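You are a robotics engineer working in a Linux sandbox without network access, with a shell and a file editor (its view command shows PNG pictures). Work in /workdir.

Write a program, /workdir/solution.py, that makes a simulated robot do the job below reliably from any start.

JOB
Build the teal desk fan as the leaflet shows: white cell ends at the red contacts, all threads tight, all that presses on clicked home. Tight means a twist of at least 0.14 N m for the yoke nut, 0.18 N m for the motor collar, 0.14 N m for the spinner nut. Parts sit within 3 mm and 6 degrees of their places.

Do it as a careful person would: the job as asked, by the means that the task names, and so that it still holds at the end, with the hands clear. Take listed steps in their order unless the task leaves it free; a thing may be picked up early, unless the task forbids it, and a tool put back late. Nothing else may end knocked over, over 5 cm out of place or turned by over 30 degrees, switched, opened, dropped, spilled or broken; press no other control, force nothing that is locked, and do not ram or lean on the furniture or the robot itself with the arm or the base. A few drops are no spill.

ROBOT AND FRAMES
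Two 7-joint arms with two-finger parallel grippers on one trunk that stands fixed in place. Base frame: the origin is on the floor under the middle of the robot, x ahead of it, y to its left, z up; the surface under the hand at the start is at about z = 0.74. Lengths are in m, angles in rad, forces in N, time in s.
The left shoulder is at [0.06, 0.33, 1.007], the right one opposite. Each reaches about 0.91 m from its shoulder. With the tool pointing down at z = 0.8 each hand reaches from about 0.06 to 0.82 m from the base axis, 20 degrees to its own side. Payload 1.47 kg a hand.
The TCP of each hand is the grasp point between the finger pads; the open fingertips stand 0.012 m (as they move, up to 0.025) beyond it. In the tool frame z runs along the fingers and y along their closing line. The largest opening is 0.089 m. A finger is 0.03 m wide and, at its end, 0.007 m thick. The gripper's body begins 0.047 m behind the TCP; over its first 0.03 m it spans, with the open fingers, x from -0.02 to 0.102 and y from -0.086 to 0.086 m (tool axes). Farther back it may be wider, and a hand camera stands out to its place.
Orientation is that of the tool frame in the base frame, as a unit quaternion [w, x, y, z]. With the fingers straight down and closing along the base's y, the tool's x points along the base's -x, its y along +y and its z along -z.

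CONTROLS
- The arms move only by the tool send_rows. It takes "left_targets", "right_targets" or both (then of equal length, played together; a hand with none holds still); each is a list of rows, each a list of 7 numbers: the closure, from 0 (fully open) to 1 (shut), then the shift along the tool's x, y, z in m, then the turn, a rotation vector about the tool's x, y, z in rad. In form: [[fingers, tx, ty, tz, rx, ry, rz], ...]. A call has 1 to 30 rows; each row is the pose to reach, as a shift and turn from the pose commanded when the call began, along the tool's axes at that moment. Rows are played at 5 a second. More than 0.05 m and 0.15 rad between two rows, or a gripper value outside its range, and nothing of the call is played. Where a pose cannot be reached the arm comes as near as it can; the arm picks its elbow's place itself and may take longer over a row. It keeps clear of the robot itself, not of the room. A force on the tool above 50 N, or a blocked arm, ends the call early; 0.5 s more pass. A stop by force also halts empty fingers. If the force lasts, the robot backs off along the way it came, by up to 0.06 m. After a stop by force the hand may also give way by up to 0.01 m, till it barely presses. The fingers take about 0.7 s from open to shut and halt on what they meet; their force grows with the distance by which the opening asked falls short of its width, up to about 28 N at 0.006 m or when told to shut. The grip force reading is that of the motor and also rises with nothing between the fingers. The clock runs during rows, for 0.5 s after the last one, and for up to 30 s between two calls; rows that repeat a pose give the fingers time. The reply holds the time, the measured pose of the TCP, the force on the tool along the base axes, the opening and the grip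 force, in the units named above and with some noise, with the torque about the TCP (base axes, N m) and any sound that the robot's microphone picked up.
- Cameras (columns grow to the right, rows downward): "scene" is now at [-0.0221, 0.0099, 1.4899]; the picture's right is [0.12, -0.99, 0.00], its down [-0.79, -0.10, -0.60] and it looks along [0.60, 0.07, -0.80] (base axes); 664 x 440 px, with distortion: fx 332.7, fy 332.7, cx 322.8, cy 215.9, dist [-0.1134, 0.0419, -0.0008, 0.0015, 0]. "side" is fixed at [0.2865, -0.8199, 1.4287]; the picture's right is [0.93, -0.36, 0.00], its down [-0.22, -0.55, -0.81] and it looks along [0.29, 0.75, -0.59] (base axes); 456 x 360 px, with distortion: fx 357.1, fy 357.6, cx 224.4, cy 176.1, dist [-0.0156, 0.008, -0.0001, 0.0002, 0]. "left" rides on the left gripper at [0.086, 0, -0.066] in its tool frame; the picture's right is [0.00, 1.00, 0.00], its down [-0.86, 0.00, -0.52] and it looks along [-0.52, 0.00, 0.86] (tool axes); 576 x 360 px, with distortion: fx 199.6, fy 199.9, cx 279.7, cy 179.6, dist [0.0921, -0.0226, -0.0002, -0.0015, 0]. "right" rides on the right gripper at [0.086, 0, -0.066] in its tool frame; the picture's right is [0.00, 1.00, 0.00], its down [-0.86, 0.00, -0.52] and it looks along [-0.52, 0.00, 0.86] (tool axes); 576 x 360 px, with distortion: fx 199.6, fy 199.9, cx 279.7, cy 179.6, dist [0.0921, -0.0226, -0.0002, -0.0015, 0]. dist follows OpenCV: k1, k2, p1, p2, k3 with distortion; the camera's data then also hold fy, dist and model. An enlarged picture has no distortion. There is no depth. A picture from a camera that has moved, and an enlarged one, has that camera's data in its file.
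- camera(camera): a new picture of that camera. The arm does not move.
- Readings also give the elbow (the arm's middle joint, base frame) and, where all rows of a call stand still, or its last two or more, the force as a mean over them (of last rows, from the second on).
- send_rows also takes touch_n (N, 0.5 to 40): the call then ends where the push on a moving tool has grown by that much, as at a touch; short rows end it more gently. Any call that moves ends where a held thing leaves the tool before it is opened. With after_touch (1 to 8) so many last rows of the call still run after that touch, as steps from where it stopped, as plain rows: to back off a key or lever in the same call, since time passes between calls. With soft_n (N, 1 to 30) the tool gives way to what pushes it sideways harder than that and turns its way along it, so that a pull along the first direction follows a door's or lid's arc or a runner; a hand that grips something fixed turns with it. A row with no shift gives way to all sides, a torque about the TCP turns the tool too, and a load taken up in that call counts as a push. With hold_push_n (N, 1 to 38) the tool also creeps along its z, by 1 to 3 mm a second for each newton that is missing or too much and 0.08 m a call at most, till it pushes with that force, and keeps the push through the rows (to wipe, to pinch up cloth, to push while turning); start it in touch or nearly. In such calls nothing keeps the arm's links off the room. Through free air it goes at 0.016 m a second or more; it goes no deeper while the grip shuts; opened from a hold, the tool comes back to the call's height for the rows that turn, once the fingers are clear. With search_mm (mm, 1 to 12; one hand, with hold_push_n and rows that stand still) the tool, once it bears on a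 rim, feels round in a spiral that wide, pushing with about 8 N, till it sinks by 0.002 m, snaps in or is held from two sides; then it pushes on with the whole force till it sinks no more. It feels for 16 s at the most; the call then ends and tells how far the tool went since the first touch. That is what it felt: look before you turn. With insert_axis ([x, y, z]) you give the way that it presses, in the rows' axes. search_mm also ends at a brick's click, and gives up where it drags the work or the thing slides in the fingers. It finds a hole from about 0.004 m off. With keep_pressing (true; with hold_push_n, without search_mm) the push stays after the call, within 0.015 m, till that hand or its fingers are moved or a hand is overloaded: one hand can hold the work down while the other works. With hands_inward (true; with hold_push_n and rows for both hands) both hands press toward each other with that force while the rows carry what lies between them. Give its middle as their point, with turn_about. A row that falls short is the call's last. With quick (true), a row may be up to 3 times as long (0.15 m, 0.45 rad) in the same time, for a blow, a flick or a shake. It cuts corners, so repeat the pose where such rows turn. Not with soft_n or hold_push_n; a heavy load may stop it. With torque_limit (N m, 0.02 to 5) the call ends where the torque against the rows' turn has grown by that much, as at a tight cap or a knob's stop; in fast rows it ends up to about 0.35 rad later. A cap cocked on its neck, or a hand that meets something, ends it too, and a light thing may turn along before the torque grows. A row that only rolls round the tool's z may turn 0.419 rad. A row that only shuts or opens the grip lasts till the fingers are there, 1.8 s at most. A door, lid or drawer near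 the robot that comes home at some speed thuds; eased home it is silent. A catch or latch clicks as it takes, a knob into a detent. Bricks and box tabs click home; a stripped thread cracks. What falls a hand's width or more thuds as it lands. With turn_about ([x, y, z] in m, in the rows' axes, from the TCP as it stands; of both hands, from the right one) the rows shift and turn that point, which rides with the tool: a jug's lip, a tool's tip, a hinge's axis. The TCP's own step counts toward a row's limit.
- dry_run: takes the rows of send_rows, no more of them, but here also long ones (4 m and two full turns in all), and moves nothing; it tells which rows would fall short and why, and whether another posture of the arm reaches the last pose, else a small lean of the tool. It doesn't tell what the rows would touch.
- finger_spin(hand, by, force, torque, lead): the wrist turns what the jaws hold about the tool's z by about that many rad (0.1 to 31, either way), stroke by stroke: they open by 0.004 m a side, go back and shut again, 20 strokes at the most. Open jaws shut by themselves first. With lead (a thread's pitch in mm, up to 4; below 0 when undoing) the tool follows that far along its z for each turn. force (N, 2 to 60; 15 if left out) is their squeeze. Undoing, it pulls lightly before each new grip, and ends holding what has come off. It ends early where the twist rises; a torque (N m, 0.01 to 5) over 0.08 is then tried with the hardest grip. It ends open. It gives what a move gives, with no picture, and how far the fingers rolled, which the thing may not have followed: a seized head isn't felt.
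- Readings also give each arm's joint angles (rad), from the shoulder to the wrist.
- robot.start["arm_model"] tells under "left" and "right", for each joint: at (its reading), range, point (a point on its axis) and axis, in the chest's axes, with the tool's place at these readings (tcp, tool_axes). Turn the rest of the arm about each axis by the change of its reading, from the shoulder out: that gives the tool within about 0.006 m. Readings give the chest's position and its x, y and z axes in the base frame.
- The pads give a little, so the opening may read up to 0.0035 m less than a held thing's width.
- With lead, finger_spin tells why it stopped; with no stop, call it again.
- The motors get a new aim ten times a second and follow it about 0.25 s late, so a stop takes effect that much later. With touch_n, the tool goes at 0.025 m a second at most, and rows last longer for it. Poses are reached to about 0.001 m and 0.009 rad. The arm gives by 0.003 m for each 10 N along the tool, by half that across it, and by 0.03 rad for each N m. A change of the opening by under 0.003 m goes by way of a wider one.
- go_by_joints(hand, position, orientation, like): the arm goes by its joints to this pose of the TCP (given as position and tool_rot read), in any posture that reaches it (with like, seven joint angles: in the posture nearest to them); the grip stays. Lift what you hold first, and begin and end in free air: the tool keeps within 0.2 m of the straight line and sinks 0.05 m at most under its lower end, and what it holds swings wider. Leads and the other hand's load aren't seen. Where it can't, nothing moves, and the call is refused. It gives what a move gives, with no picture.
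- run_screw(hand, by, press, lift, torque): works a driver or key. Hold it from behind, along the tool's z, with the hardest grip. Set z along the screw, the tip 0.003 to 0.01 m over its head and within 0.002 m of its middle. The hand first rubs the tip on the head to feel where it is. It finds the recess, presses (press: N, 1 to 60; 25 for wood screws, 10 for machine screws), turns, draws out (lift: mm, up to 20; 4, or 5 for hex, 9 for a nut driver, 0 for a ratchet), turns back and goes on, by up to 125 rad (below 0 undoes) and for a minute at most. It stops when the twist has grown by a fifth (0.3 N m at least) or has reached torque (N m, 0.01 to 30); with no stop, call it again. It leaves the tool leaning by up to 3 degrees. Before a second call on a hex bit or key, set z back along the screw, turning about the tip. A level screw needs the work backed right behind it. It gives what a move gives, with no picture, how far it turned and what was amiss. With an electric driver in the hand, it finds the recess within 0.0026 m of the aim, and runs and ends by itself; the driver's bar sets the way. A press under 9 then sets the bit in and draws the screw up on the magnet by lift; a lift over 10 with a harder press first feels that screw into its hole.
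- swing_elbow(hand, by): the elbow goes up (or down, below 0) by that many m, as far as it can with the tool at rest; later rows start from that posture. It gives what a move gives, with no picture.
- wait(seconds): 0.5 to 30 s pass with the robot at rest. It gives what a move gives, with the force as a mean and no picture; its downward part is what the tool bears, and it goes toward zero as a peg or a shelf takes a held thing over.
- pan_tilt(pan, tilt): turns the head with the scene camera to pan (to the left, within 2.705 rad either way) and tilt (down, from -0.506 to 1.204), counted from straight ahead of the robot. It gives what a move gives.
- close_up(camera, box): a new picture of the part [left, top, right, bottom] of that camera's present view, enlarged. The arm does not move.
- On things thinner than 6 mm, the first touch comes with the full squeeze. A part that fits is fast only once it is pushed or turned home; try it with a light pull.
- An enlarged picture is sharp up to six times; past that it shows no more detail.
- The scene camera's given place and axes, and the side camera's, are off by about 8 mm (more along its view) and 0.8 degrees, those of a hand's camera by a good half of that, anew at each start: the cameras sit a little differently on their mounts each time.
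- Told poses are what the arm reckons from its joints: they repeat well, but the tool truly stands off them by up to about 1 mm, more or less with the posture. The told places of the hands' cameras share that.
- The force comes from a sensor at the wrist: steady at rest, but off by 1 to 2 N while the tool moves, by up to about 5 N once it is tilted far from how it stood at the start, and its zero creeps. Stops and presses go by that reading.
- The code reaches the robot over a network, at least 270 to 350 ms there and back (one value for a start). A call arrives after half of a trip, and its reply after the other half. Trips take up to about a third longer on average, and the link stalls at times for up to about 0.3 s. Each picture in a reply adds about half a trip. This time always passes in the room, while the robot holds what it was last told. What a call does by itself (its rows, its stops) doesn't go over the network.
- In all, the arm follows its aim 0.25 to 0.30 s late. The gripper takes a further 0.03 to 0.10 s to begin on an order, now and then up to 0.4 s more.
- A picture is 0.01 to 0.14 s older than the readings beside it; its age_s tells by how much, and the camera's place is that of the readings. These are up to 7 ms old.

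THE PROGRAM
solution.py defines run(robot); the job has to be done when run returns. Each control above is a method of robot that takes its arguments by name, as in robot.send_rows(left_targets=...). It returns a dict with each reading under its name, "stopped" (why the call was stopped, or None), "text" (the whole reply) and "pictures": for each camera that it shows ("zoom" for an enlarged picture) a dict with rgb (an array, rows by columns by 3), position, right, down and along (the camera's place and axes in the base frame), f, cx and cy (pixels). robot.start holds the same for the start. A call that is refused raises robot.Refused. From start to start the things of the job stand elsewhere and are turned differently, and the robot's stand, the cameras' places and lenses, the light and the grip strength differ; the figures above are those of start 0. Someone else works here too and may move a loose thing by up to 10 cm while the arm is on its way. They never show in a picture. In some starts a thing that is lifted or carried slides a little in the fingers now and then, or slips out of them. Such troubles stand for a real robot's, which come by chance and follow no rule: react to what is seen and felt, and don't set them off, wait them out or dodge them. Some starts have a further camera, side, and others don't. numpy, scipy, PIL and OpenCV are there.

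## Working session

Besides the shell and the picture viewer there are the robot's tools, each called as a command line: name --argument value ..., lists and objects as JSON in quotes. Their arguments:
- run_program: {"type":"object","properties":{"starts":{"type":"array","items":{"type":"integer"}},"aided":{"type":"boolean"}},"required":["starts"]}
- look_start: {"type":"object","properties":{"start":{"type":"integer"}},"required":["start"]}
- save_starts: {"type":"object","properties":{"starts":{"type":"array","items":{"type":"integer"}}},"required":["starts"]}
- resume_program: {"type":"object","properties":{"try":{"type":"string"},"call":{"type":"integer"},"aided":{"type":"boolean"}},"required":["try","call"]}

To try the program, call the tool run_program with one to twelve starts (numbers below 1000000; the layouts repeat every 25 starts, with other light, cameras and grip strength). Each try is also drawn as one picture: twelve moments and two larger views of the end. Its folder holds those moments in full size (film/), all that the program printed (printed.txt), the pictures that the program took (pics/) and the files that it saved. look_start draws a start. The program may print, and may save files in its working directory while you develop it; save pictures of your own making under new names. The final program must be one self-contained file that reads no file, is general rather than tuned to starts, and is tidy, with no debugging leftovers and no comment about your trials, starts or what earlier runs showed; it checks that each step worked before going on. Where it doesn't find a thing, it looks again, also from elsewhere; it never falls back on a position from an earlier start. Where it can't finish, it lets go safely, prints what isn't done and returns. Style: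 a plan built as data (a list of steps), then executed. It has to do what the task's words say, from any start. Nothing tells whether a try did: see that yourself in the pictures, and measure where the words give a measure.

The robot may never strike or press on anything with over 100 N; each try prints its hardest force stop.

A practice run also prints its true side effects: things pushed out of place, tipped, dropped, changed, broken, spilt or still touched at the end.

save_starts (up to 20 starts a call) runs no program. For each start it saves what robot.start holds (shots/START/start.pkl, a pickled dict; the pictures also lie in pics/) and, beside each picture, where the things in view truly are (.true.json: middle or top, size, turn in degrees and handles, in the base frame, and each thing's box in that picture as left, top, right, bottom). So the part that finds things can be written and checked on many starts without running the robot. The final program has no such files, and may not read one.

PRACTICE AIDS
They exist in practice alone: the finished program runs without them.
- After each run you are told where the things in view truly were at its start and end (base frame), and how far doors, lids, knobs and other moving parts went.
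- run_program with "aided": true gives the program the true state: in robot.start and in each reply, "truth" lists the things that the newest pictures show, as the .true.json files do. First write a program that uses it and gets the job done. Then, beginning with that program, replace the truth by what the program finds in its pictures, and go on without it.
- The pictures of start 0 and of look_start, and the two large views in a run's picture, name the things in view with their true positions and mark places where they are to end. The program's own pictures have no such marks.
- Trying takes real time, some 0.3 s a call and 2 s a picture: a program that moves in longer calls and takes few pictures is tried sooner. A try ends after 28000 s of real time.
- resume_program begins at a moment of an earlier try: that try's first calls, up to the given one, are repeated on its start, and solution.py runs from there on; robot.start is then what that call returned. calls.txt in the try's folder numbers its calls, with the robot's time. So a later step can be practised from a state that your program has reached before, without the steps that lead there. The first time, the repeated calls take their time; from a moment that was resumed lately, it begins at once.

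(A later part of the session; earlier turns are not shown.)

```bash
cd /workdir; cat src/eyes.py; sed -n 1,242p src/arm.py
```

```text
# --------------------------------------------------------------------------
# Looking: the survey of the bench, close looks, and the hand cameras' mounts
# --------------------------------------------------------------------------

LIKELY = 0.55
AGREED = 0.5
CONVINCING = 1.3
MOUNT_SPREAD = (5 * MM, 5 * MM, 8 * MM, 0.012, 0.012, 0.012)


def plausibility(sight):
    """Where it fits about as well either way, a part is taken to stand upright."""
    return sight.score - 0.05 * toppled(sight.pose)


class Cone:
    """What a camera sees within some pixels of its picture; without these, everything."""

    def __init__(self, picture=None, pixels=None):
        self.eye, self.walls = np.zeros(3), np.zeros((0, 3))
        if picture:
            hull = cv2.convexHull(pixels)[:, 0]
            rays = np.c_[(hull - picture.centre) / picture.f, np.ones(len(hull))] @ picture.camera[:3, :3].T
            self.eye, self.walls = picture.camera[:3, 3], np.cross(rays, np.roll(rays, -1, 0))

    def within(self, places, rise=0.0):
        return places[np.all((places + UP * rise - self.eye) @ self.walls.T > 0, 1)]


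class Eyes:
    def __init__(self, robot, world):
        self.robot, self.world = robot, world
        self.scene = Camera(robot, "scene")
        self.survey_view, self.landmarks, self.noted = None, [], None

    def find_bench(self):
        """Finds the leaflet and, by it, the bench."""
        self.robot.pan_tilt(pan=0.0, tilt=0.9)
        picture = self.scene.photo()
        start = search(LEAFLET, picture, grid((0.85, 0, TABLE_Z), 0.25, 0.01), yaws=(-0.05, 0, 0.05), keep=1)[0]
        self.world.leaflet.pose = fit(LEAFLET, [picture], start, on_level(LEAFLET), 0.02).pose
        picture.screen(LEAFLET, self.world.leaflet.pose)
        places = grid(apply(self.world.leaflet.pose, (-0.22, 0, 0)), 0.1, 0.01)
        start = search(BENCH, picture, places, yaws=(-0.02, 0, 0.02), keep=1)[0]
        self.world.bench = fit(BENCH, [picture], start, on_level(BENCH), 0.02).pose

    def check_leaflet(self):
        """Measures the leaflet's place anew, with what has been learnt about the scene camera."""
        leaflet = self.world.leaflet
        picture = self.scene.photo(bounds(LEAFLET, leaflet.pose, 0.03))
        sight = fit(LEAFLET, [picture], leaflet.pose, on_level(LEAFLET), 0.02)
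        sight = fit(LEAFLET, [picture], sight.pose, on_level(LEAFLET), 0.012)
        trace("leaflet", "", sight.agreement, sight.values * 1000, sight, picture, LEAFLET)
        if sight.agreement > AGREED - 0.05:
            leaflet.pose, leaflet.doubt = sight.pose, 3 * MM

    def overview(self):
        """The whole bench as the scene camera shows it."""
        corners = [[(x + i, y + k, z) for i in (0, 0.42) for k in (0, 0.42) for z in (0, 0.03)]
                   for x in (-0.42, -0.02) for y in (-0.6, -0.21, 0.18)]
        tiles = [self.scene.enlarge(apply(self.world.bench, tile)) for tile in corners]
        return Picture(mosaic(tiles), self.scene.correction, self.scene.cast)

    def survey(self):
        """Looks over the whole bench for all parts."""
        picture = self.overview()
        self.survey_view = picture.view()
        for part in self.world.parts.values():
            part.pose = None
        self.sort_out(picture, list(self.world.parts.values()))
        for part in self.world.standing([self.world.leaflet]):
            part.pixel, part.doubt = picture.project(part.middle), 0.012

    def changes(self):
        """Cones round what looks different to the scene camera than at the last call."""
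        picture = self.scene.photo()
        before, self.noted = self.noted, np.sqrt(picture.smooth + 10).astype(np.float16)
        change = np.linalg.norm(np.float32(self.noted - (self.noted if before is None else before)), axis=2)
        changed = cv2.dilate(np.uint8(change > max(0.7, 8 * np.median(change))), np.ones((7, 7)))
        outlines = cv2.findContours(changed, cv2.RETR_EXTERNAL, cv2.CHAIN_APPROX_SIMPLE)[0]
        trace("CHANGES", float(np.median(change)) * 10, [(*cv2.boundingRect(o), cv2.contourArea(o)) for o in outlines], picture, change)
        return tuple(Cone(picture, outline) for outline in outlines if cv2.contourArea(outline) > 80)

    def candidates(self, part, picture, places):
        """What could be a lost part that lies any way on the mat, best first."""
        view = picture.view()
        for other in self.world.standing():
            view.screen(other.shape, other.pose)
        sights = [sight for rest in rests(part.shape) for sight in sightings(part.shape, view, places, rest, 3)]
        return sorted(sights, key=lambda sight: -plausibility(sight))

    def on_mat(self, part, pictures, centre, radius, cone):
        """Looks in two pictures for a lost part on the mat; tells whether both show it in the same place."""
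        places = cone.within(grid((*centre[:2], TABLE_Z), radius, 1.5 * coarseness(part.shape)), part.shape.middle[2])
        for sight in self.candidates(part, pictures[0], places)[:3] if len(places) else ():
            trace("on mat", part.name, sight.score, sight.agreement, apply(sight.pose, part.shape.middle), tilt_of(sight.pose), sight, pictures[0], part.shape)
            if sight.score > LIKELY + 0.05 and sight.agreement > AGREED - 0.05:
                part.pose, part.doubt, part.unsure = sight.pose, 2 * MM, True
                other = self.spot(part, pictures[1], 6 * MM)
                if other.score > LIKELY + 0.05 and norm(apply(other.pose, part.shape.middle) - part.middle) < 2.5 * MM:
                    return True
                part.pose = None
        return False

    def on_things(self, part, pictures, centre, radius, cone):
        """Looks in two pictures for a lost part that rests on other things; tells whether they show it."""
        shape, views = part.shape, [picture.view(cluttered=True) for picture in pictures]
        for other, view in itertools.product(self.world.standing(), views):
            view.screen(other.shape, other.pose)
        tolerance = max(shape.radius / 8, 2 * MM)
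        places = cone.within(self.world.nooks(shape, grid((*centre[:2], TABLE_Z), radius, 1.5 * tolerance), 1.5 * tolerance))

        def possible(T):
            return all(norm(apply(T, shape.middle) - place) > 8 * MM for place in part.mistaken[-1:]) and self.world.possible(shape, T)

        for sight in search_freely(shape, views, places, tolerance, possible)[:1]:
            trace("on things", part.name, sight.score, sight.agreement, sight.share, apply(sight.pose, shape.middle), tilt_of(sight.pose), sight, views[0], shape)
            if sight.score + sight.agreement > CONVINCING - 0.05 * part.searches:
                part.pose, part.doubt, part.aslant, part.fallen = sight.pose, MM, True, True
        return part.pose is not None

    def sort_out(self, picture, wanted):
        """Gives the wanted parts the likeliest of what the picture shows, the large ones first."""
        picture.screen(LEAFLET, self.world.leaflet.pose)
        large = [part for part in wanted if part.shape.radius > 0.05 or part.shape in (CELL, RACK)]
        for group in [[part] for part in large] + [[part for part in wanted if part not in large]]:
            seen = {shape: sightings(shape, picture, self.world.places(1.5 * coarseness(shape)), keep=2 + 4 * (len(group) > 1))
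                    for shape in {part.shape for part in group}}
            while group:
                rated = [(score(part.shape, picture, sight), part, sight) for part in group for sight in seen[part.shape]]
                value, part, sight = max(rated, key=lambda item: item[0], default=(0, None, None))
                if value < (0.42 if part and part.shape in (CELL, RACK) else LIKELY):
                    break
                part.pose = sight.pose
                picture.screen(part.shape, part.pose)
                group = [other for other in group if other is not part]
                trace("seen", part.name, value, sight, picture, part.shape)
        for part in wanted:
            if part.shape is CELL and part.pose is not None and self.world.on_rack(part.pose):
                ray = picture.camera[:3, 3] - part.middle
                part.pose, part.aslant = shifted(part.pose, ray * RACK_FLOOR / ray[2]), True

    def settle(self, part, T, doubt=0.0):
        """Notes a well measured pose, and corrects by it what only the scene camera has seen."""
        moved = part.pose is None or norm(T[:2, 3] - part.pose[:2, 3]) > 2 * part.doubt + 5 * MM
        part.pose, part.doubt = T, doubt
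        pixel, part.pixel = part.pixel, None
        if pixel is None or moved:
            return
        self.landmarks.append((pixel, part.middle))
        pixels, points = (np.array(x) for x in zip(*self.landmarks))
        view = self.survey_view

        def misses(x):
            seen = view.pixels(apply(inv(view.told @ nudge(x)), points))
            return np.r_[(seen - pixels).ravel() / 1.5, x / (0.008, 0.008, 0.012, 0.014, 0.014, 0.014)]

        self.scene.correction = nudge(least_squares(misses, np.zeros(6), loss="soft_l1", x_scale=0.01).x)
        view.camera = view.told @ self.scene.correction
        for other in self.world.standing():
            if other.pixel is not None:
                ray = view.camera[:3, :3] @ np.r_[(other.pixel - view.centre) / view.f, 1]
                middle = view.camera[:3, 3] + ray * (other.middle[2] - view.camera[2, 3]) / ray[2]
                other.pose = shifted(other.pose, middle - other.middle)
                other.doubt = min(other.doubt, 2 * MM + 0.02 * np.linalg.norm(points - middle, axis=1).min())

    def among_others(self, part, picture):
        """The picture, with the well known things near a part noted in it."""
        view = picture.view(cluttered=part.aslant)
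        for other in self.world.standing([part]):
            if other.doubt < 5 * MM and other.shape is not RACK and norm(other.middle - part.middle) < 0.25:
                view.screen(other.shape, other.pose)
        return view

    def spot(self, part, picture, radius, any_way=False):
        """Finds a loose part within radius of where it is thought to lie."""
        def rating(sight):
            return plausibility(sight) + 0.2 * sight.agreement + 0.06 * sight.pose[:3, 2] @ part.pose[:3, 2]

        view, shape = self.among_others(part, picture), part.shape
        centre = np.r_[part.middle[:2], TABLE_Z]
        places = grid(centre, radius, 1.5 * coarseness(shape))
        ways = [shifted(part.pose, -centre)] + rests(shape) * any_way
        poses = [T for rest in ways for T in search(shape, view, places, rest, keep=2 + 2 * (radius > 0.04))]
        sight = max((polish(shape, view, T) for T in poses), key=rating)
        if (180, 0) in TOPPLED.get(shape, ()) and (any_way or toppled(sight.pose)):
            other = polish(shape, view, end_for_end(shape, sight.pose, view.camera[:3, 3]))
            sight = max(sight, other, key=lambda end: rating(end) + hollowness(shape, view, end.pose))
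        trace("spot", part.name, sight.score, sight, view, shape)
        return sight

    def locate(self, part, picture, start=None):
        """Fits a fitted part's place on its level, where the other parts of the fan may hide it."""
        view, shape, start = picture.view(), part.shape, part.pose if start is None else start
        for other in self.world.fan():
            if other is not part:
                view.screen(other.shape, other.pose)
        sight = fit_widely(shape, view, start, on_level(shape, 2 * MM, 0.025))
        if sight.agreement < AGREED:
            wider = fit_widely(shape, view, start, on_level(shape, 4 * MM, 0.07))
            sight = max(sight, fit_widely(shape, view, wider.pose, on_level(shape, MM, 0.01)), key=lambda one: one.agreement)
        if sight.doubt[5] > 0.008:
            sight.pose[:3, :3] = start[:3, :3]
        trace("locate", part.name, sight.agreement, sight.share, twist(inv(part.pose) @ sight.pose) * 1000, sight.doubt[5] * 1000, sight, view, shape)
        return sight

    def find_fan(self):
        """Finds the fan with the scene camera."""
        shell = self.world.parts["shell"]
        part = shell if shell.fitted else self.world.parts["base"]
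        picture, centre = self.overview(), np.r_[part.middle[:2], TABLE_Z]
        for other in self.world.loose():
            picture.screen(other.shape, other.pose)
        places = grid(centre, 0.12, 1.5 * coarseness(part.shape))
        poses = search(part.shape, picture, places, shifted(part.pose, -centre), np.linspace(-0.6, 0.6, 9), 4)
        sight = max((polish(part.shape, picture, T) for T in poses), key=lambda result: result.score)
        trace("fan", part.name, sight.score, twist(inv(part.pose) @ sight.pose) * 1000, sight, picture, part.shape)
        if sight.score > 0.4:
            self.world.move_fan(part, sight.pose)

    def triangulate(self, part, pictures):
        """Fits the height and slant of a part, too, from pictures taken at different places."""
        views, shape = [self.among_others(part, picture) for picture in pictures], part.shape
        frame = part.pose @ pose(shape.middle)
        ray = views[0].camera[:3, 3] - part.middle
        starts = [shifted(frame @ pose(rotvec=(0, pitch, 0)) @ pose(-shape.middle), ray / ray[2] * rise)
                  for pitch in (-0.2, 0, 0.2) for rise in (-6 * MM, 0, 6 * MM)]
        sight = max((fit_freely(shape, views, T, 3 * MM) for T in starts), key=lambda result: result.agreement)
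        trace("triangulate", part.name, sight.agreement, sight.pose[:3, 3] * 1000, tilt_of(sight.pose), sight, views[0], shape)
        return sight

    def glance(self, picture, parts, radius=0.0):
        """Improves the places of those of the parts that a picture shows well."""
        for part in parts:
            in_view = picture.shows(picture.project(bounds(part.shape, part.pose))).all()
            if in_view and picture.grain(part.middle) < 1.3 * MM:
                sight = self.spot(part, picture, max(radius, 1.5 * part.doubt + 4 * MM))
                if sight.score > 0.7 and sight.share > 0.8:
                    self.settle(part, sight.pose, 1.5 * MM)

    def gauge(self, part, picture):
        """Where a part seems to be, at whatever height, to a camera whose mount is not yet known."""
        sight = self.spot(part, picture, 0.04)
        for rises in (range(-20, 21, 4), (-2, 0, 2)):
            ray = picture.camera[:3, 3] - apply(sight.pose, part.shape.middle)
            poses = (shifted(sight.pose, ray / ray[2] * rise * MM) for rise in rises)
            sight = max((polish(part.shape, picture, T) for T in poses), key=lambda result: result.score)
        trace("gauge", part.name, sight.score, sight.agreement, sight.pose[:3, 3] * 1000)
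        return sight

    def calibrate(self, arm, part, pictures):
        """Works out how a hand's camera sits from pictures of one part taken from several sides."""
        sights = [self.gauge(part, picture) for picture in pictures]
        views = [(picture, sight) for picture, sight in zip(pictures, sights) if sight.score > LIKELY]
        if len(views) < 3:
            part.lose()
            raise Trouble(f"the {arm.side} hand's camera does not show the {part.name}")
        start = raised(views[0][1].pose, TABLE_Z - views[0][1].pose[2, 3])
        marks = bounds(part.shape, np.eye(4))
        spread = np.array([*on_level(part.shape), *MOUNT_SPREAD])

        def placing(x):
            return [inv(picture.told @ nudge(x[6:])) @ start @ nudge(x[:6]) for picture, _ in views]

        def misses(x):
            return np.concatenate([x] + [(picture.pixels(apply(place, marks)) - picture.project(apply(sight.pose, marks))).ravel() / 3
                                         for (picture, sight), place in zip(views, placing(x * spread))])

        rough = least_squares(misses, np.zeros(12), loss="soft_l1").x * spread
        pictures = [picture for picture, _ in views]
        sight_line = np.mean([apply(place, part.shape.middle) for place in placing(rough)], 0)
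        guesses = [rough + np.r_[np.zeros(6), sight_line / norm(sight_line) * depth * MM, 0, 0, 0] for depth in range(-4, 5, 2)]
        for _ in range(2):
            results = [(adjust(part.shape, pictures, lambda x: placing(guess + x), spread, 2.5 * MM), guess) for guess in guesses]
            result, guess = max(results, key=lambda item: item[0].agreement)
            agreement, values = result.agreement, guess + result.values
            guesses = [values]
        trace("calibrate", arm.side, agreement, values[6:] * 1000)
        if agreement < AGREED + 0.05:
            part.lose()
            raise Trouble(f"the pictures of the {part.name} do not agree with each other")
        arm.camera.correction, arm.calibrated = nudge(values[6:]), True
        self.settle(part, start @ nudge(values[:6]))


# --------------------------------------------------------------------------
# The arms: kinematics, the hand's bulk, moves and cameras
# --------------------------------------------------------------------------

OPEN = 0.0889
DOWN = np.diag([1.0, -1.0, -1.0, 1.0])
UPPER_ARM, FOREARM, WRIST = (0.0525, 0.293), (-0.0775, 0.3425), (-0.076, 0.2469)
STRETCH = 0.6465
ROLL_LIMIT = 2.9


class Trouble(Exception):
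    """Something did not go as planned; the step is looked at afresh."""


def fingertip(gap):
    """How far the fingertips stand beyond the TCP."""
    return math.sqrt(0.055 ** 2 - (0.035465 - (OPEN - min(gap, OPEN)) / 2) ** 2) - 0.030039


def tool_down(x, y, z, yaw=0.0, lean=0.0):
    """A tool pose with the camera on the side of yaw, and the fingers leaning that way."""
    return flat(x, y, z, yaw) @ pose(rotvec=(0, -lean, 0)) @ DOWN


def heading_of(T):
    """The side on which a tool's camera is."""
    return math.atan2(T[0, 1], -T[1, 1])


def lean_of(T):
    return math.atan2(T[2, 0], -T[2, 2])


def backed(T, distance):
    return T @ pose((0, 0, -distance))


@functools.lru_cache(maxsize=None)
def hand_boxes(gap):
    """Lowest and highest corners of boxes that hold the half of the hand on the tool's +y side."""
    pad, tip = gap / 2 / MM, fingertip(gap) / MM
    fingers = [(-15.5, pad, tip - deep, 15.5, pad + thick, tip - shallow)
               for shallow, deep, thick in ((0, 6, 8), (6, 14, 11), (14, 26, 16), (26, 40, 23), (40, 75, 36))]
    body = [(-20, 0, -80, 20, pad + 41, -47), (-40, 0, -160, 40, 60, -77), (-62, 0, -125, 0, 24, -74),
            (60, 0, -95, 106, 26, -47), (0, 0, -160, 112, 28, -80), (-48, 0, -260, 48, 48, -150)]
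    return np.array(fingers + body).reshape(-1, 2, 3) * MM


def hand_corners(T, gap):
    corners = np.array([box[pick, [0, 1, 2]] for box in hand_boxes(round(gap, 3))
                        for pick in itertools.product((0, 1), repeat=3)])
    return apply(T, np.vstack([corners, corners * [1, -1, 1]]))


def box_distance(boxes, points):
    """For each point its distance from the nearest box; below 0 inside."""
    x, y, z = (np.maximum(boxes[:, 0, k, None] - points[:, k], points[:, k] - boxes[:, 1, k, None]) for k in range(3))
    outside = np.sqrt(sum(np.maximum(beyond, 0) ** 2 for beyond in (x, y, z)))
    return (outside + np.minimum(np.maximum(np.maximum(x, y), z), 0)).min(0)


@functools.lru_cache(maxsize=None)
def fingers_shape(gap):
    """The fingers as the hand's camera sees them."""
    return Shape(360, *(Solid(oblong(32, (high[1] - low[1]) / MM, 0, k * (high[1] + low[1]) / 2 / MM),
                              low[2] / MM, high[2] / MM) for low, high in hand_boxes(gap)[:5] for k in BOTH))


class Camera:
    """One of the robot's cameras, with what has been learnt about how it sits."""

    def __init__(self, robot, name):
        self.robot, self.name = robot, name
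        self.lens = robot.start["pictures"][name]
        self.cast = colour_cast(self.lens["rgb"])
        self.place = Picture(self.lens).told
        self.correction = np.eye(4)
        self.size = np.array(self.lens["rgb"].shape[1::-1])

    def box(self, points):
        """The part of the present view that holds the points."""
        local = apply(inv(self.place @ self.correction), points)
        xy = np.clip(local[:, :2] / np.maximum(local[:, 2:], 0.01), -1.5, 1.5)
        square = np.sum(xy ** 2, 1, keepdims=True)
        k1, k2 = self.lens.get("dist", (0, 0))[:2]
        pixels = self.lens["f"] * xy * (1 + k1 * square + k2 * square ** 2) + [self.lens["cx"], self.lens["cy"]]
        half = np.clip(np.ptp(np.clip(pixels, 0, self.size), axis=0) / 2, self.size / 12, self.size / 2)
        middle = np.clip((np.clip(pixels, 0, self.size).min(0) + np.clip(pixels, 0, self.size).max(0)) / 2,
                         half, self.size - half)
        return [int(x) for x in (*(middle - half), *(middle + half))]

    def enlarge(self, points=None):
        box = [0, 0, *map(int, self.size)] if points is None else self.box(points)
        return self.robot.close_up(camera=self.name, box=box)["pictures"]["zoom"]

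    def photo(self, points=None):
        picture = Picture(self.enlarge(points), self.correction, self.cast)
        self.place = picture.told
        return picture


class Arm:
    """An arm that is kept with its elbow up, and what its hand holds."""

    def __init__(self, robot, side):
        self.robot, self.side = robot, side
        self.sign = 1 if side == "left" else -1
        self.shoulder = np.array([0.06, 0.33 * self.sign, 1.007])
        self.rest = tool_down(0.27, 0.33 * self.sign, 1.22)
        self.camera = Camera(robot, side)
        self.mount, self.sounds = np.eye(4), []
        place = self.camera.place
        self.note(robot.start)
        self.mount = inv(self.pose) @ place
        self.aim, self.closure = self.pose, 0.0
        self.calibrated = False
        self.held, self.hold, self.width = None, None, 0.0
        self.free_force, self.free_torque = self.force, self.torque

    def tare(self):
        """Notes what the wrist reads in free air, and starts to listen afresh."""
        self.free_force, self.free_torque, self.sounds = self.force, self.torque, []

    @property
    def push(self):
        """How hard the tool presses down."""
        return self.force[2] - self.free_force[2]

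    @property
    def twist(self):
        """How hard the tool twists clockwise, seen from above."""
        return self.torque[2] - self.free_torque[2]

    @property
    def clicked(self):
        return self.sounds[-1:] == ["snap"]

    @property
    def eased(self):
        """The aim that takes the push off the tool."""
        return raised(self.aim, (self.pose - self.aim)[2, 3])

    def solve(self, T):
        """The joint angles for a tool pose, or None if it is out of comfortable reach."""
        upper, fore = math.hypot(*UPPER_ARM), math.hypot(*FOREARM)
        z, tcp = T[:3, 2], T[:3, 3] - self.shoulder
        front = np.cross(z, np.cross(UP, tcp))
        forward = front = front / norm(front)
        for _ in range(12):
            wrist = tcp - WRIST[1] * z + WRIST[0] * forward
            span = min(norm(wrist), STRETCH)
            if not 0.16 < norm(wrist) < STRETCH + 0.03 or norm(wrist[:2]) < 0.07:
                return None
            azimuth, lean = math.atan2(wrist[1], wrist[0]), math.atan2(norm(wrist[:2]), wrist[2])
            q2 = lean - math.acos((upper ** 2 + span ** 2 - fore ** 2) / (2 * upper * span)) - math.atan2(*UPPER_ARM)
            q24 = lean + math.acos((fore ** 2 + span ** 2 - upper ** 2) / (2 * fore * span)) - math.atan2(*FOREARM)
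            along = np.array([math.cos(azimuth) * math.sin(q24), math.sin(azimuth) * math.sin(q24), math.cos(q24)])
            before, forward = forward, along - (along @ z) * z + 1e-3 * math.copysign(1, along @ front) * front
            forward = forward / math.copysign(norm(forward), forward @ front)
            if norm(forward - before) < 2e-3:
                break
        else:
            return None
        hinge, across = np.cross(forward, z), np.array([-math.sin(azimuth), math.cos(azimuth), 0])
        q5 = math.atan2(np.cross(across, hinge) @ along, across @ hinge)
        q6 = math.atan2(along @ forward, along @ z)
        q7 = math.atan2(-T[:3, 1] @ forward, T[:3, 0] @ forward)
        if span == STRETCH or abs(q7) > ROLL_LIMIT or q24 - q2 > 3.1 or q6 < -1.5 or abs(q2) > 1.9:
            return None
        return np.array([azimuth, q2, 0, q24 - q2, q5, q6, q7]) * [-self.sign, 1, 1, 1, -self.sign, 1, -self.sign]

    def links(self, joints):
        """The tool pose for joint angles, and the places of the elbow and the wrist."""
        rolls = [flat(yaw=-self.sign * angle) for angle in joints[::2]]
        bends = [pose(rotvec=(0, angle, 0)) for angle in joints[1::2]]
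        upper, fore, hand = (pose((ahead, 0, up)) for ahead, up in (UPPER_ARM, FOREARM, WRIST))
        elbow = pose(self.shoulder) @ rolls[0] @ bends[0] @ rolls[1] @ upper
        wrist = elbow @ bends[1] @ fore
        return wrist @ rolls[2] @ bends[2] @ hand @ rolls[3] @ flat(yaw=math.pi), elbow[:3, 3], wrist[:3, 3]

    def note(self, reply):
        w, *xyz = reply[self.side + "_tool_rot"]
        self.pose = pose(reply[self.side + "_position"], Rotation.from_quat([*xyz, w]).as_rotvec())
        self.camera.place = self.pose @ self.mount
        self.gap = reply[self.side + "_finger_gap"]
        self.force = np.array(reply[self.side + "_wrist_force"])
        self.torque = np.array(reply[self.side + "_wrist_torque"])
        self.joints = np.array(reply[self.side + "_joint angles"])
        for line in reply.get("text", "").splitlines():
            if line.startswith("heard"):
                self.sounds += re.findall("snap|pop|crack", line)
        return reply

    def follow(self, *legs, step=0.045, roll=0.4, **options):
        """Moves in straight lines. A leg is a tool pose, or an opening of the fingers."""
        rows, last = [], np.zeros(6)
        for leg in legs:
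            if np.isscalar(leg):
                self.closure = float(np.clip(1 - leg / OPEN, 0, 1))
                rows.append([self.closure, *last])
                continue
            goal = twist(inv(self.aim) @ leg)
            turn = roll if norm((goal - last)[:5]) < 1e-6 else min(roll, 0.14)
            count = math.ceil(max(norm((goal - last)[:3]) / step, norm((goal - last)[3:]) / turn, 1) - 1e-6)
            rows += [[self.closure, *(last + (goal - last) * (k + 1) / count)] for k in range(count)]
            last = goal
        rows = np.array(rows, float)
        reply = self.note(self.robot.send_rows(**{self.side + "_targets": rows.tolist()}, **options))
        reached = twist(inv(self.aim) @ self.pose)
        if reply["stopped"]:
            way = np.linspace(np.vstack([np.zeros(6), rows[:-1, 1:]]), rows[:, 1:], 50).reshape(-1, 6)
            last = way[np.argmin(np.linalg.norm((way - reached) * (1, 1, 1, 0.05, 0.05, 0.05), axis=1))]
        self.aim = self.aim @ nudge(last)
        return reply

    def swing(self, T, joints=None, halvings=4):
        """Goes to a tool pose by the joints. A way that the robot declines is halved, and at last gone in rows."""
        x, y, z, w = Rotation.from_matrix(T[:3, :3]).as_quat()
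        joints = self.solve(T) if joints is None else joints
        try:
            reply = self.note(self.robot.go_by_joints(
                hand=self.side, position=T[:3, 3].tolist(), orientation=[float(v) for v in (w, x, y, z)],
                like=joints.tolist()))
        except self.robot.Refused as refusal:
            trace("REFUSED", self.joints, joints, refusal)
            if not halvings or np.abs(joints - self.joints).max() < 0.3:
                return self.follow(T)
            halfway = (self.joints + joints) / 2
            reply = self.swing(self.links(halfway)[0], halfway, halvings - 1)
            return reply if reply["stopped"] else self.swing(T, joints, halvings - 1)
        trace("SWUNG", joints, self.joints)
        self.aim = self.pose if reply["stopped"] else T
        return reply

    def photo(self, points=None):
        picture = self.camera.photo(points)
        self.pose = picture.told @ inv(self.mount)
        picture.screen(fingers_shape(round(self.gap + 2 * MM, 3)), self.pose)
        return picture
```

```bash
cd /workdir/runs/033_start111; grep -n "STEP\|TROUBLE" log.txt | tail -8 | cut -c1-160; n=$(grep -n "TROUBLE" log.txt | grep cap | head -1 | cut -d: -f1); awk -v n=$n 'NR>n-95 && NR<n+45' log.txt | grep -v "SWUNG\b.*\[.*\[" | grep -v "^.*press " | cut -c1-190
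```

```text
407:[550 939s] === STEP 16 motor collar 
432:[589 1038s] === STEP 17 impeller 
438:[600 1058s] TROUBLE the impeller has slipped out of the fingers  
464:[643 1130s] === STEP 18 spinner nut 
502:[710 1290s] === STEP 19 yoke square on the shell 
539:[731 1329s] === STEP 20 grille 
561:[767 1389s] === STEP 21 cap 
678:[896 1549s] TROUBLE the cap does not go home  
[798 1433s] lower [-0.26  0.17  1.55] [0.6 0.5 2.1] [] None 
[806 1442s] height 0.25 
[807 1443s] pull 0.50 2.80 [] 
[808 1444s] NOT HOME 0.25 [] 
[811 1447s] held cap firm 0.73 0.73 0.76 [-0.02 -0.    0.01 -0.14 -1.71  0.  ] #206
[812 1447s] locate grille 0.87 0.70 [-0.6  -0.43  0.    0.    0.    0.  ] 0.00 #207
[814 1452s] lower [-0.25 -0.27  2.61] [-0.5  0.7  2.3] [] None 
[823 1462s] height 0.11 
[824 1464s] pull -0.90 2.80 [] 
[825 1465s] NOT HOME 0.51 [] 
[828 1467s] held cap firm 0.73 0.73 0.72 [-0.03  0.02  0.04 -0.14 -1.22  0.  ] #208
[829 1467s] locate grille 0.86 0.70 [0.64 0.09 0.   0.   0.   0.  ] 0.00 #209
[831 1472s] lower [ 0.51 -0.02  2.81] [0.1 0.6 2.9] [] None 
[839 1481s] height 0.11 
[840 1483s] pull -0.80 2.20 [] 
[841 1484s] NOT HOME 0.51 [] 
[844 1486s] held cap firm 0.73 0.72 0.72 [-0.07 -0.02  0.09 -0.11 -1.13 -0.  ] #210
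[845 1486s] locate grille 0.89 0.70 [-0.71  0.11  0.    0.    0.    0.  ] 0.00 #211
[847 1492s] lower [0.59 0.31 2.99] [0.1 1.  4.1] [] None 
[855 1500s] height 0.09 
[856 1502s] pull -0.80 2.20 [] 
[857 1503s] NOT HOME 0.59 [] 
[860 1506s] held cap firm 0.75 0.74 0.74 [-0.01  0.   -0.   -0.12 -1.03  0.  ] #212
[861 1506s] locate grille 0.86 0.71 [-0.2  -0.81  0.    0.    0.    0.  ] 0.00 #213
[863 1511s] lower [0.29 0.39 2.73] [-0.4  0.6  3.2] [] None 
[872 1521s] height -0.17 
[873 1522s] pull 0.20 2.40 [] 
[874 1523s] NOT HOME 0.53 [] 
[877 1526s] held cap firm 0.72 0.72 0.71 [-0.06 -0.02  0.06 -0.1  -0.75  0.  ] #214
[878 1526s] locate grille 0.89 0.69 [-0.18  0.13  0.    0.    0.    0.  ] 0.00 #215
[880 1531s] lower [ 0.82 -0.37  4.79] [-0.2  0.4  3.1] [] stopped in row 6 (right hand): the force on the tool changed by as much as was asked; the commanded pose now lies on the row's line,
[893 1546s] height 0.09 
[894 1547s] pull -0.80 2.20 [] 
[895 1548s] NOT HOME 0.69 [] 
[896 1549s] TROUBLE the cap does not go home  
[899 1553s] held cap firm 0.75 0.74 0.76 [-0.04  0.05  0.09 -0.25 -0.31  0.  ] #216
[901 1557s] set down [-0.49 -0.12 -0.07] [-0.5  0.6  2.1] 
[905 1562s] CHANGES 0.75 [(605, 429, 9, 12, 83.5), (174, 410, 10, 14, 95.0), (451, 398, 27, 25, 454.0), (455, 382, 7, 8, 42.0), (457, 337, 8, 7, 42.0), (551, 336, 7, 7, 36.0), (591, 333, 7, 
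[907 1566s] spot cap 0.98 #217
[907 1566s] spot cap 0.99 #218
[909 1569s] last look cap 0.92 1.00 [-0.51 -0.17  0.    0.    0.    0.  ] #219
[909 1569s] spot cap 0.99 #220
[911 1573s] shut cap 37.20 38.00 [-0.5  0.   1.7] None 
[915 1577s] held cap firm 0.69 0.69 0.71 [-0.68  0.1  -0.13  0.01 -2.07 -0.  ] #221
[916 1577s] locate grille 0.87 0.71 [1.09 0.11 0.   0.   0.   0.  ] 0.00 #222
[918 1582s] lower [0.15 0.29 2.23] [-0.8  0.3  2. ] [] None 
[927 1592s] height -0.57 
[928 1594s] pull -0.20 2.10 [] 
[929 1595s] NOT HOME 0.13 [] 
[932 1598s] held cap firm 0.68 0.72 0.71 [-0.03 -0.    0.05  0.01 -1.41  0.  ] #223
[933 1598s] locate grille 0.90 0.69 [-0.23  0.06  0.    0.    0.    0.  ] 0.00 #224
[935 1603s] lower [-0.02  0.11  1.48] [0.  0.5 1.7] [] None 
[939 1607s] height -0.32 
[943 1611s] locate cap 0.78 1.00 [-0.93 -0.01  0.    0.    0.    0.  ] 0.00 #225
[943 1611s] after cap [-0.93 -0.01 26.2   0.    0.    0.  ] ['snap', 'pop'] 
[944 1614s] CHECKPOINT 99 call 944 real 2388 
```

```bash
cd /workdir/runs/033_start110; grep -n "yoke\|shell\|lower\|NOT HOME\|TROUBLE\|height" log.txt | awk -F: '$1>150' | grep -v "seen\|spot" | cut -c1-170 | sed -n 1,120p
```

```text
158:[185 313s] lower [ 0.38 -0.49  2.29] [-0.2 -0.7  0. ] [] stopped in row 6 (right hand): the force on the tool changed by as much as was asked; the commanded pose now 
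163:[189 318s] height 0.29 
167:[193 322s] === STEP 7 shell 
170:[199 334s] last look shell 0.85 0.70 [ 0.25 -0.6   0.    0.    0.    1.54] #54
171:[201 338s] shut shell 7.70 8.00 [0.7 0.3 0. ] None 
172:[205 342s] held shell firm 0.84 0.83 0.84 0.84 [ 1.36 -0.02 -0.38 -0.05 -1.38 -0.94] #55
174:[208 350s] lower [0.8  0.03 2.58] [ 2.4  0.3 -0.1] [] None 
179:[212 355s] height 0.18 
180:[216 359s] locate shell 0.86 0.96 [ 0.48 -0.24  0.    0.    0.   -1.9 ] 1.18 #57
181:[216 359s] after shell [ 0.48 -0.24  7.    0.    0.   -1.9 ] ['snap'] 
189:[228 376s] locate shell 0.87 0.92 [-1.34  0.05  0.    0.    0.   -2.28] 1.13 #61
190:[230 381s] lower [0.65 0.17 7.6 ] [-0.8 -0.5  0.6] [] stopped in row 7 (right hand): the force on the tool changed by as much as was asked; the commanded pose now lie
202:[241 393s] height -0.10 
212:[258 416s] locate shell 0.84 0.84 [-0.77  0.34  0.    0.    0.   -6.43] 1.11 #66
213:[260 421s] lower [ 0.39 -0.19  7.82] [-0.6 -0.6  0.3] [] stopped in row 7 (right hand): the force on the tool changed by as much as was asked; the commanded pose now 
226:[272 435s] height -0.58 
230:[276 439s] === STEP 10 yoke 
233:[282 450s] last look yoke 0.72 1.00 [-0.05 -0.03  0.    0.    0.   -1.26] #69
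234:[284 455s] shut yoke 8.00 8.00 [-0.6 -0.2  0. ] None 
235:[287 459s] held yoke firm 0.84 0.85 0.86 [ 1.2   1.   -1.19  2.8  -6.05 -2.41] #70
239:[295 473s] last look yoke 0.68 1.00 [ 0.05 -0.06  0.    0.    0.   -1.77] #73
240:[297 477s] shut yoke 8.00 8.00 [-0.2 -0.1 -0.1] None 
241:[301 483s] held yoke firm 0.80 0.78 0.84 [ 1.71  0.94 -0.93  1.55 -4.01 -3.72] #74
242:[302 483s] locate shell 0.60 0.61 [-0.63  0.3   0.    0.    0.   -2.27] 1.46 #75
243:[304 490s] lower [ 0.19 -0.56  4.14] [-0.5 -0.1 -0.4] [] stopped in row 15 (right hand): the force on the tool changed by as much as was asked; the commanded pose now
247:[307 493s] height 3.94 
248:[307 493s] NOT HOME 3.94 [] 
249:[310 495s] held yoke firm 0.85 0.85 0.85 [ 0.52  0.08 -0.43  0.71 -3.78 -1.  ] #76
250:[311 495s] locate shell 0.59 0.63 [-0.25 -0.14  0.    0.    0.    1.01] 1.42 #77
251:[313 502s] lower [ 0.63 -0.07  5.19] [ 0.1 -0.3  0. ] [] stopped in row 14 (right hand): the force on the tool changed by as much as was asked; the commanded pose now
255:[316 505s] height 4.69 
256:[316 505s] NOT HOME 4.69 [] 
257:[319 508s] held yoke firm 0.86 0.86 0.86 [ 0.13 -0.02 -0.08  0.36 -0.21 -0.18] #78
258:[320 508s] locate shell 0.56 0.63 [-0.19  0.03  0.    0.    0.    0.17] 1.44 #79
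259:[322 515s] lower [ 0.4  -0.22  5.05] [ 0.  -0.2  0. ] [] stopped in row 14 (right hand): the force on the tool changed by as much as was asked; the commanded pose now
263:[325 518s] height 4.35 
264:[325 518s] NOT HOME 4.35 [] 
265:[328 520s] held yoke firm 0.86 0.86 0.86 [ 0.01  0.   -0.    0.21  0.11 -0.15] #80
266:[329 520s] locate shell 0.56 0.63 [-0.23  0.12  0.    0.    0.    0.32] 1.43 #81
267:[331 527s] lower [ 0.07 -0.12  5.34] [-0.6 -0.1  0.3] [] stopped in row 14 (right hand): the force on the tool changed by as much as was asked; the commanded pose now
271:[334 530s] height 4.94 
272:[334 530s] NOT HOME 4.94 [] 
273:[337 533s] held yoke firm 0.86 0.86 0.85 [ 0.02  0.01 -0.04  0.19 -0.2  -0.19] #82
274:[338 533s] locate shell 0.59 0.62 [-0.16  0.1   0.    0.    0.   -1.81] 1.50 #83
275:[340 540s] lower [0.72 0.11 5.62] [-0.1  0.   0.1] [] stopped in row 14 (right hand): the force on the tool changed by as much as was asked; the commanded pose now li
279:[343 543s] height 5.12 
280:[343 543s] NOT HOME 5.12 [] 
281:[346 546s] held yoke firm 0.86 0.86 0.86 [-0.07  0.02 -0.    0.18 -0.38  0.87] #84
282:[347 546s] locate shell 0.57 0.62 [-0.06  0.03  0.    0.    0.    1.33] 1.47 #85
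283:[349 552s] lower [ 0.29 -0.71  5.8 ] [-0.4 -0.6  0.2] [] stopped in row 14 (right hand): the force on the tool changed by as much as was asked; the commanded pose now
288:[353 557s] height 5.50 
289:[353 557s] NOT HOME 5.50 [] 
290:[356 559s] held yoke firm 0.87 0.86 0.86 [ 0.09  0.05  0.    0.17  0.28 -1.08] #86
291:[357 559s] locate shell 0.59 0.62 [-0.5   0.17  0.    0.    0.    1.29] 1.42 #87
292:[359 566s] lower [ 0.22 -0.31  5.21] [-0.4 -0.1 -0.1] [] stopped in row 14 (right hand): the force on the tool changed by as much as was asked; the commanded pose now
296:[362 569s] height 4.81 
297:[362 569s] NOT HOME 4.81 [] 
298:[363 570s] TROUBLE the yoke does not go home  
299:[366 574s] held yoke firm 0.90 0.90 0.90 [-0.21 -0.01  0.14 -0.12  1.25  0.97] #88
305:[376 591s] last look yoke 0.66 1.00 [ 0.45 -0.23  0.    0.    0.   -3.02] #92
307:[378 597s] shut yoke 8.00 8.00 [-0.6 -0.2 -0.1] None 
308:[382 602s] held yoke firm 0.82 0.81 0.85 [ 1.38  0.89 -0.78  1.91 -4.47 -5.58] #94
309:[383 602s] locate shell 0.57 0.62 [-0.37  0.05  0.    0.    0.   -0.16] 1.41 #95
310:[385 609s] lower [ 0.52 -0.59  3.79] [-0.6 -0.4 -0.8] [] stopped in row 15 (right hand): the force on the tool changed by as much as was asked; the commanded pose now
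315:[389 614s] height 3.59 
316:[389 614s] NOT HOME 3.59 [] 
317:[392 616s] held yoke firm 0.85 0.85 0.86 [ 0.36  0.11 -0.35  0.84 -2.95 -0.65] #96
318:[393 616s] locate shell 0.57 0.65 [-0.39  0.03  0.    0.    0.   -0.45] 1.50 #97
319:[395 623s] lower [ 0.63 -0.45  4.85] [ 0.1 -0.6 -0.1] [] stopped in row 14 (right hand): the force on the tool changed by as much as was asked; the commanded pose now
323:[398 626s] height 4.55 
324:[398 626s] NOT HOME 4.55 [] 
325:[401 629s] held yoke firm 0.87 0.87 0.86 [ 0.18  0.03 -0.12  0.3  -0.9  -0.33] #98
326:[402 629s] locate shell 0.57 0.62 [-0.29 -0.03  0.    0.    0.    1.39] 1.47 #99
327:[404 635s] lower [ 0.65 -0.47  5.17] [ 0.  -0.3  0. ] [] stopped in row 14 (right hand): the force on the tool changed by as much as was asked; the commanded pose now
331:[407 638s] height 4.87 
332:[407 638s] NOT HOME 4.87 [] 
333:[410 641s] held yoke firm 0.86 0.86 0.86 [ 0.12 -0.   -0.06  0.16 -0.35 -0.49] #100
334:[411 641s] locate shell 0.57 0.62 [-0.08  0.11  0.    0.    0.   -0.07] 1.51 #101
335:[413 648s] lower [0.37 0.28 5.41] [-0.4  0.1  0.6] [] stopped in row 14 (right hand): the force on the tool changed by as much as was asked; the commanded pose now li
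339:[416 651s] height 5.01 
340:[416 651s] NOT HOME 5.01 [] 
341:[419 653s] held yoke firm 0.86 0.86 0.86 [ 0.07 -0.01 -0.06  0.42 -0.36 -0.82] #102
342:[420 653s] locate shell 0.60 0.62 [-0.13 -0.13  0.    0.    0.   -0.57] 1.43 #103
343:[422 660s] lower [ 1.12 -0.05  5.42] [0.1 0.  0.3] [] stopped in row 15 (right hand): the force on the tool changed by as much as was asked; the commanded pose now li
347:[425 664s] height 5.12 
348:[425 664s] NOT HOME 5.12 [] 
349:[428 666s] held yoke firm 0.86 0.86 0.85 [ 0.07  0.05 -0.01  0.03  0.31  0.66] #104
350:[429 666s] locate shell 0.51 0.62 [-0.26 -0.07  0.    0.    0.    0.79] 1.45 #105
351:[431 673s] lower [ 0.18 -0.43  4.92] [ 0.1 -0.6 -0.2] [] stopped in row 15 (right hand): the force on the tool changed by as much as was asked; the commanded pose now
355:[434 676s] height 4.62 
356:[434 676s] NOT HOME 4.62 [] 
357:[437 678s] held yoke firm 0.88 0.88 0.87 [-0.09  0.05  0.02  0.12 -0.71  0.08] #106
358:[438 678s] locate shell 0.58 0.62 [-0.17  0.2   0.    0.    0.   -0.66] 1.50 #107
359:[440 685s] lower [ 0.52 -0.41  5.99] [-0.3 -0.5 -0.3] [] stopped in row 13 (right hand): the force on the tool changed by as much as was asked; the commanded pose now
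363:[443 688s] height 5.69 
364:[443 688s] NOT HOME 5.69 [] 
365:[444 690s] TROUBLE the yoke does not go home  
366:[447 694s] held yoke firm 0.89 0.89 0.89 [-0.2  -0.03  0.15 -0.5   1.22  0.33] #108
372:[457 712s] last look yoke 0.68 1.00 [ 0.15 -0.18  0.    0.    0.   -1.89] #112
374:[459 717s] shut yoke 8.00 8.00 [-0.5  0.3  0.5] None 
375:[463 723s] held yoke firm 0.83 0.82 0.85 [ 1.34  0.87 -0.88  1.91 -4.51 -5.5 ] #114
376:[464 723s] locate shell 0.57 0.63 [-0.09  0.1   0.    0.    0.    2.68] 1.38 #115
377:[466 730s] lower [ 0.27 -1.15  1.59] [-0.2 -0.2 -0.5] [] None 
383:[471 736s] height 0.39 
384:[475 740s] locate yoke 0.74 0.95 [-0.78 -0.1   0.    0.    0.   -3.8 ] 0.81 #116
385:[475 740s] after yoke [-0.78 13.9  27.3   0.    0.   -3.8 ] [] 
387:[475 740s] === STEP 11 yoke nut 
398:[503 786s] locate shell 0.79 0.53 [-0.05  0.64  0.    0.    0.    1.24] 1.13 #123
399:[505 792s] lower [-0.04  0.06 15.13] [-0.4  0.   0.5] [] stopped in row 6 (right hand): the force on the tool changed by as much as was asked; the commanded pose now 
402:[507 794s] height 14.83 
403:[507 794s] NOT HOME 14.83 [] 
405:[511 797s] locate shell 0.78 0.53 [ 0.12  0.07  0.    0.    0.   -0.05] 1.15 #125
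406:[513 804s] lower [ 0.36 -0.07 10.11] [-0.5  0.2  0. ] [] None 
413:[519 810s] height 7.91 
447:[581 973s] locate yoke 0.77 0.68 [ -0.09   0.97   0.     0.     0.   -10.05] 0.71 #130
448:[583 982s] lower [ 0.05 -0.1   2.31] [ 0.6  0.2 -1.4] [] None 
454:[588 988s] height 0.71 
464:[605 1011s] locate yoke 0.83 0.44 [-0.5   0.1   0.    0.    0.   -6.46] 1.84 #135
465:[607 1016s] lower [ 0.32 -0.18  1.67] [ 0.1 -0.1 -0.2] [] None 
470:[611 1020s] height 0.07 
```

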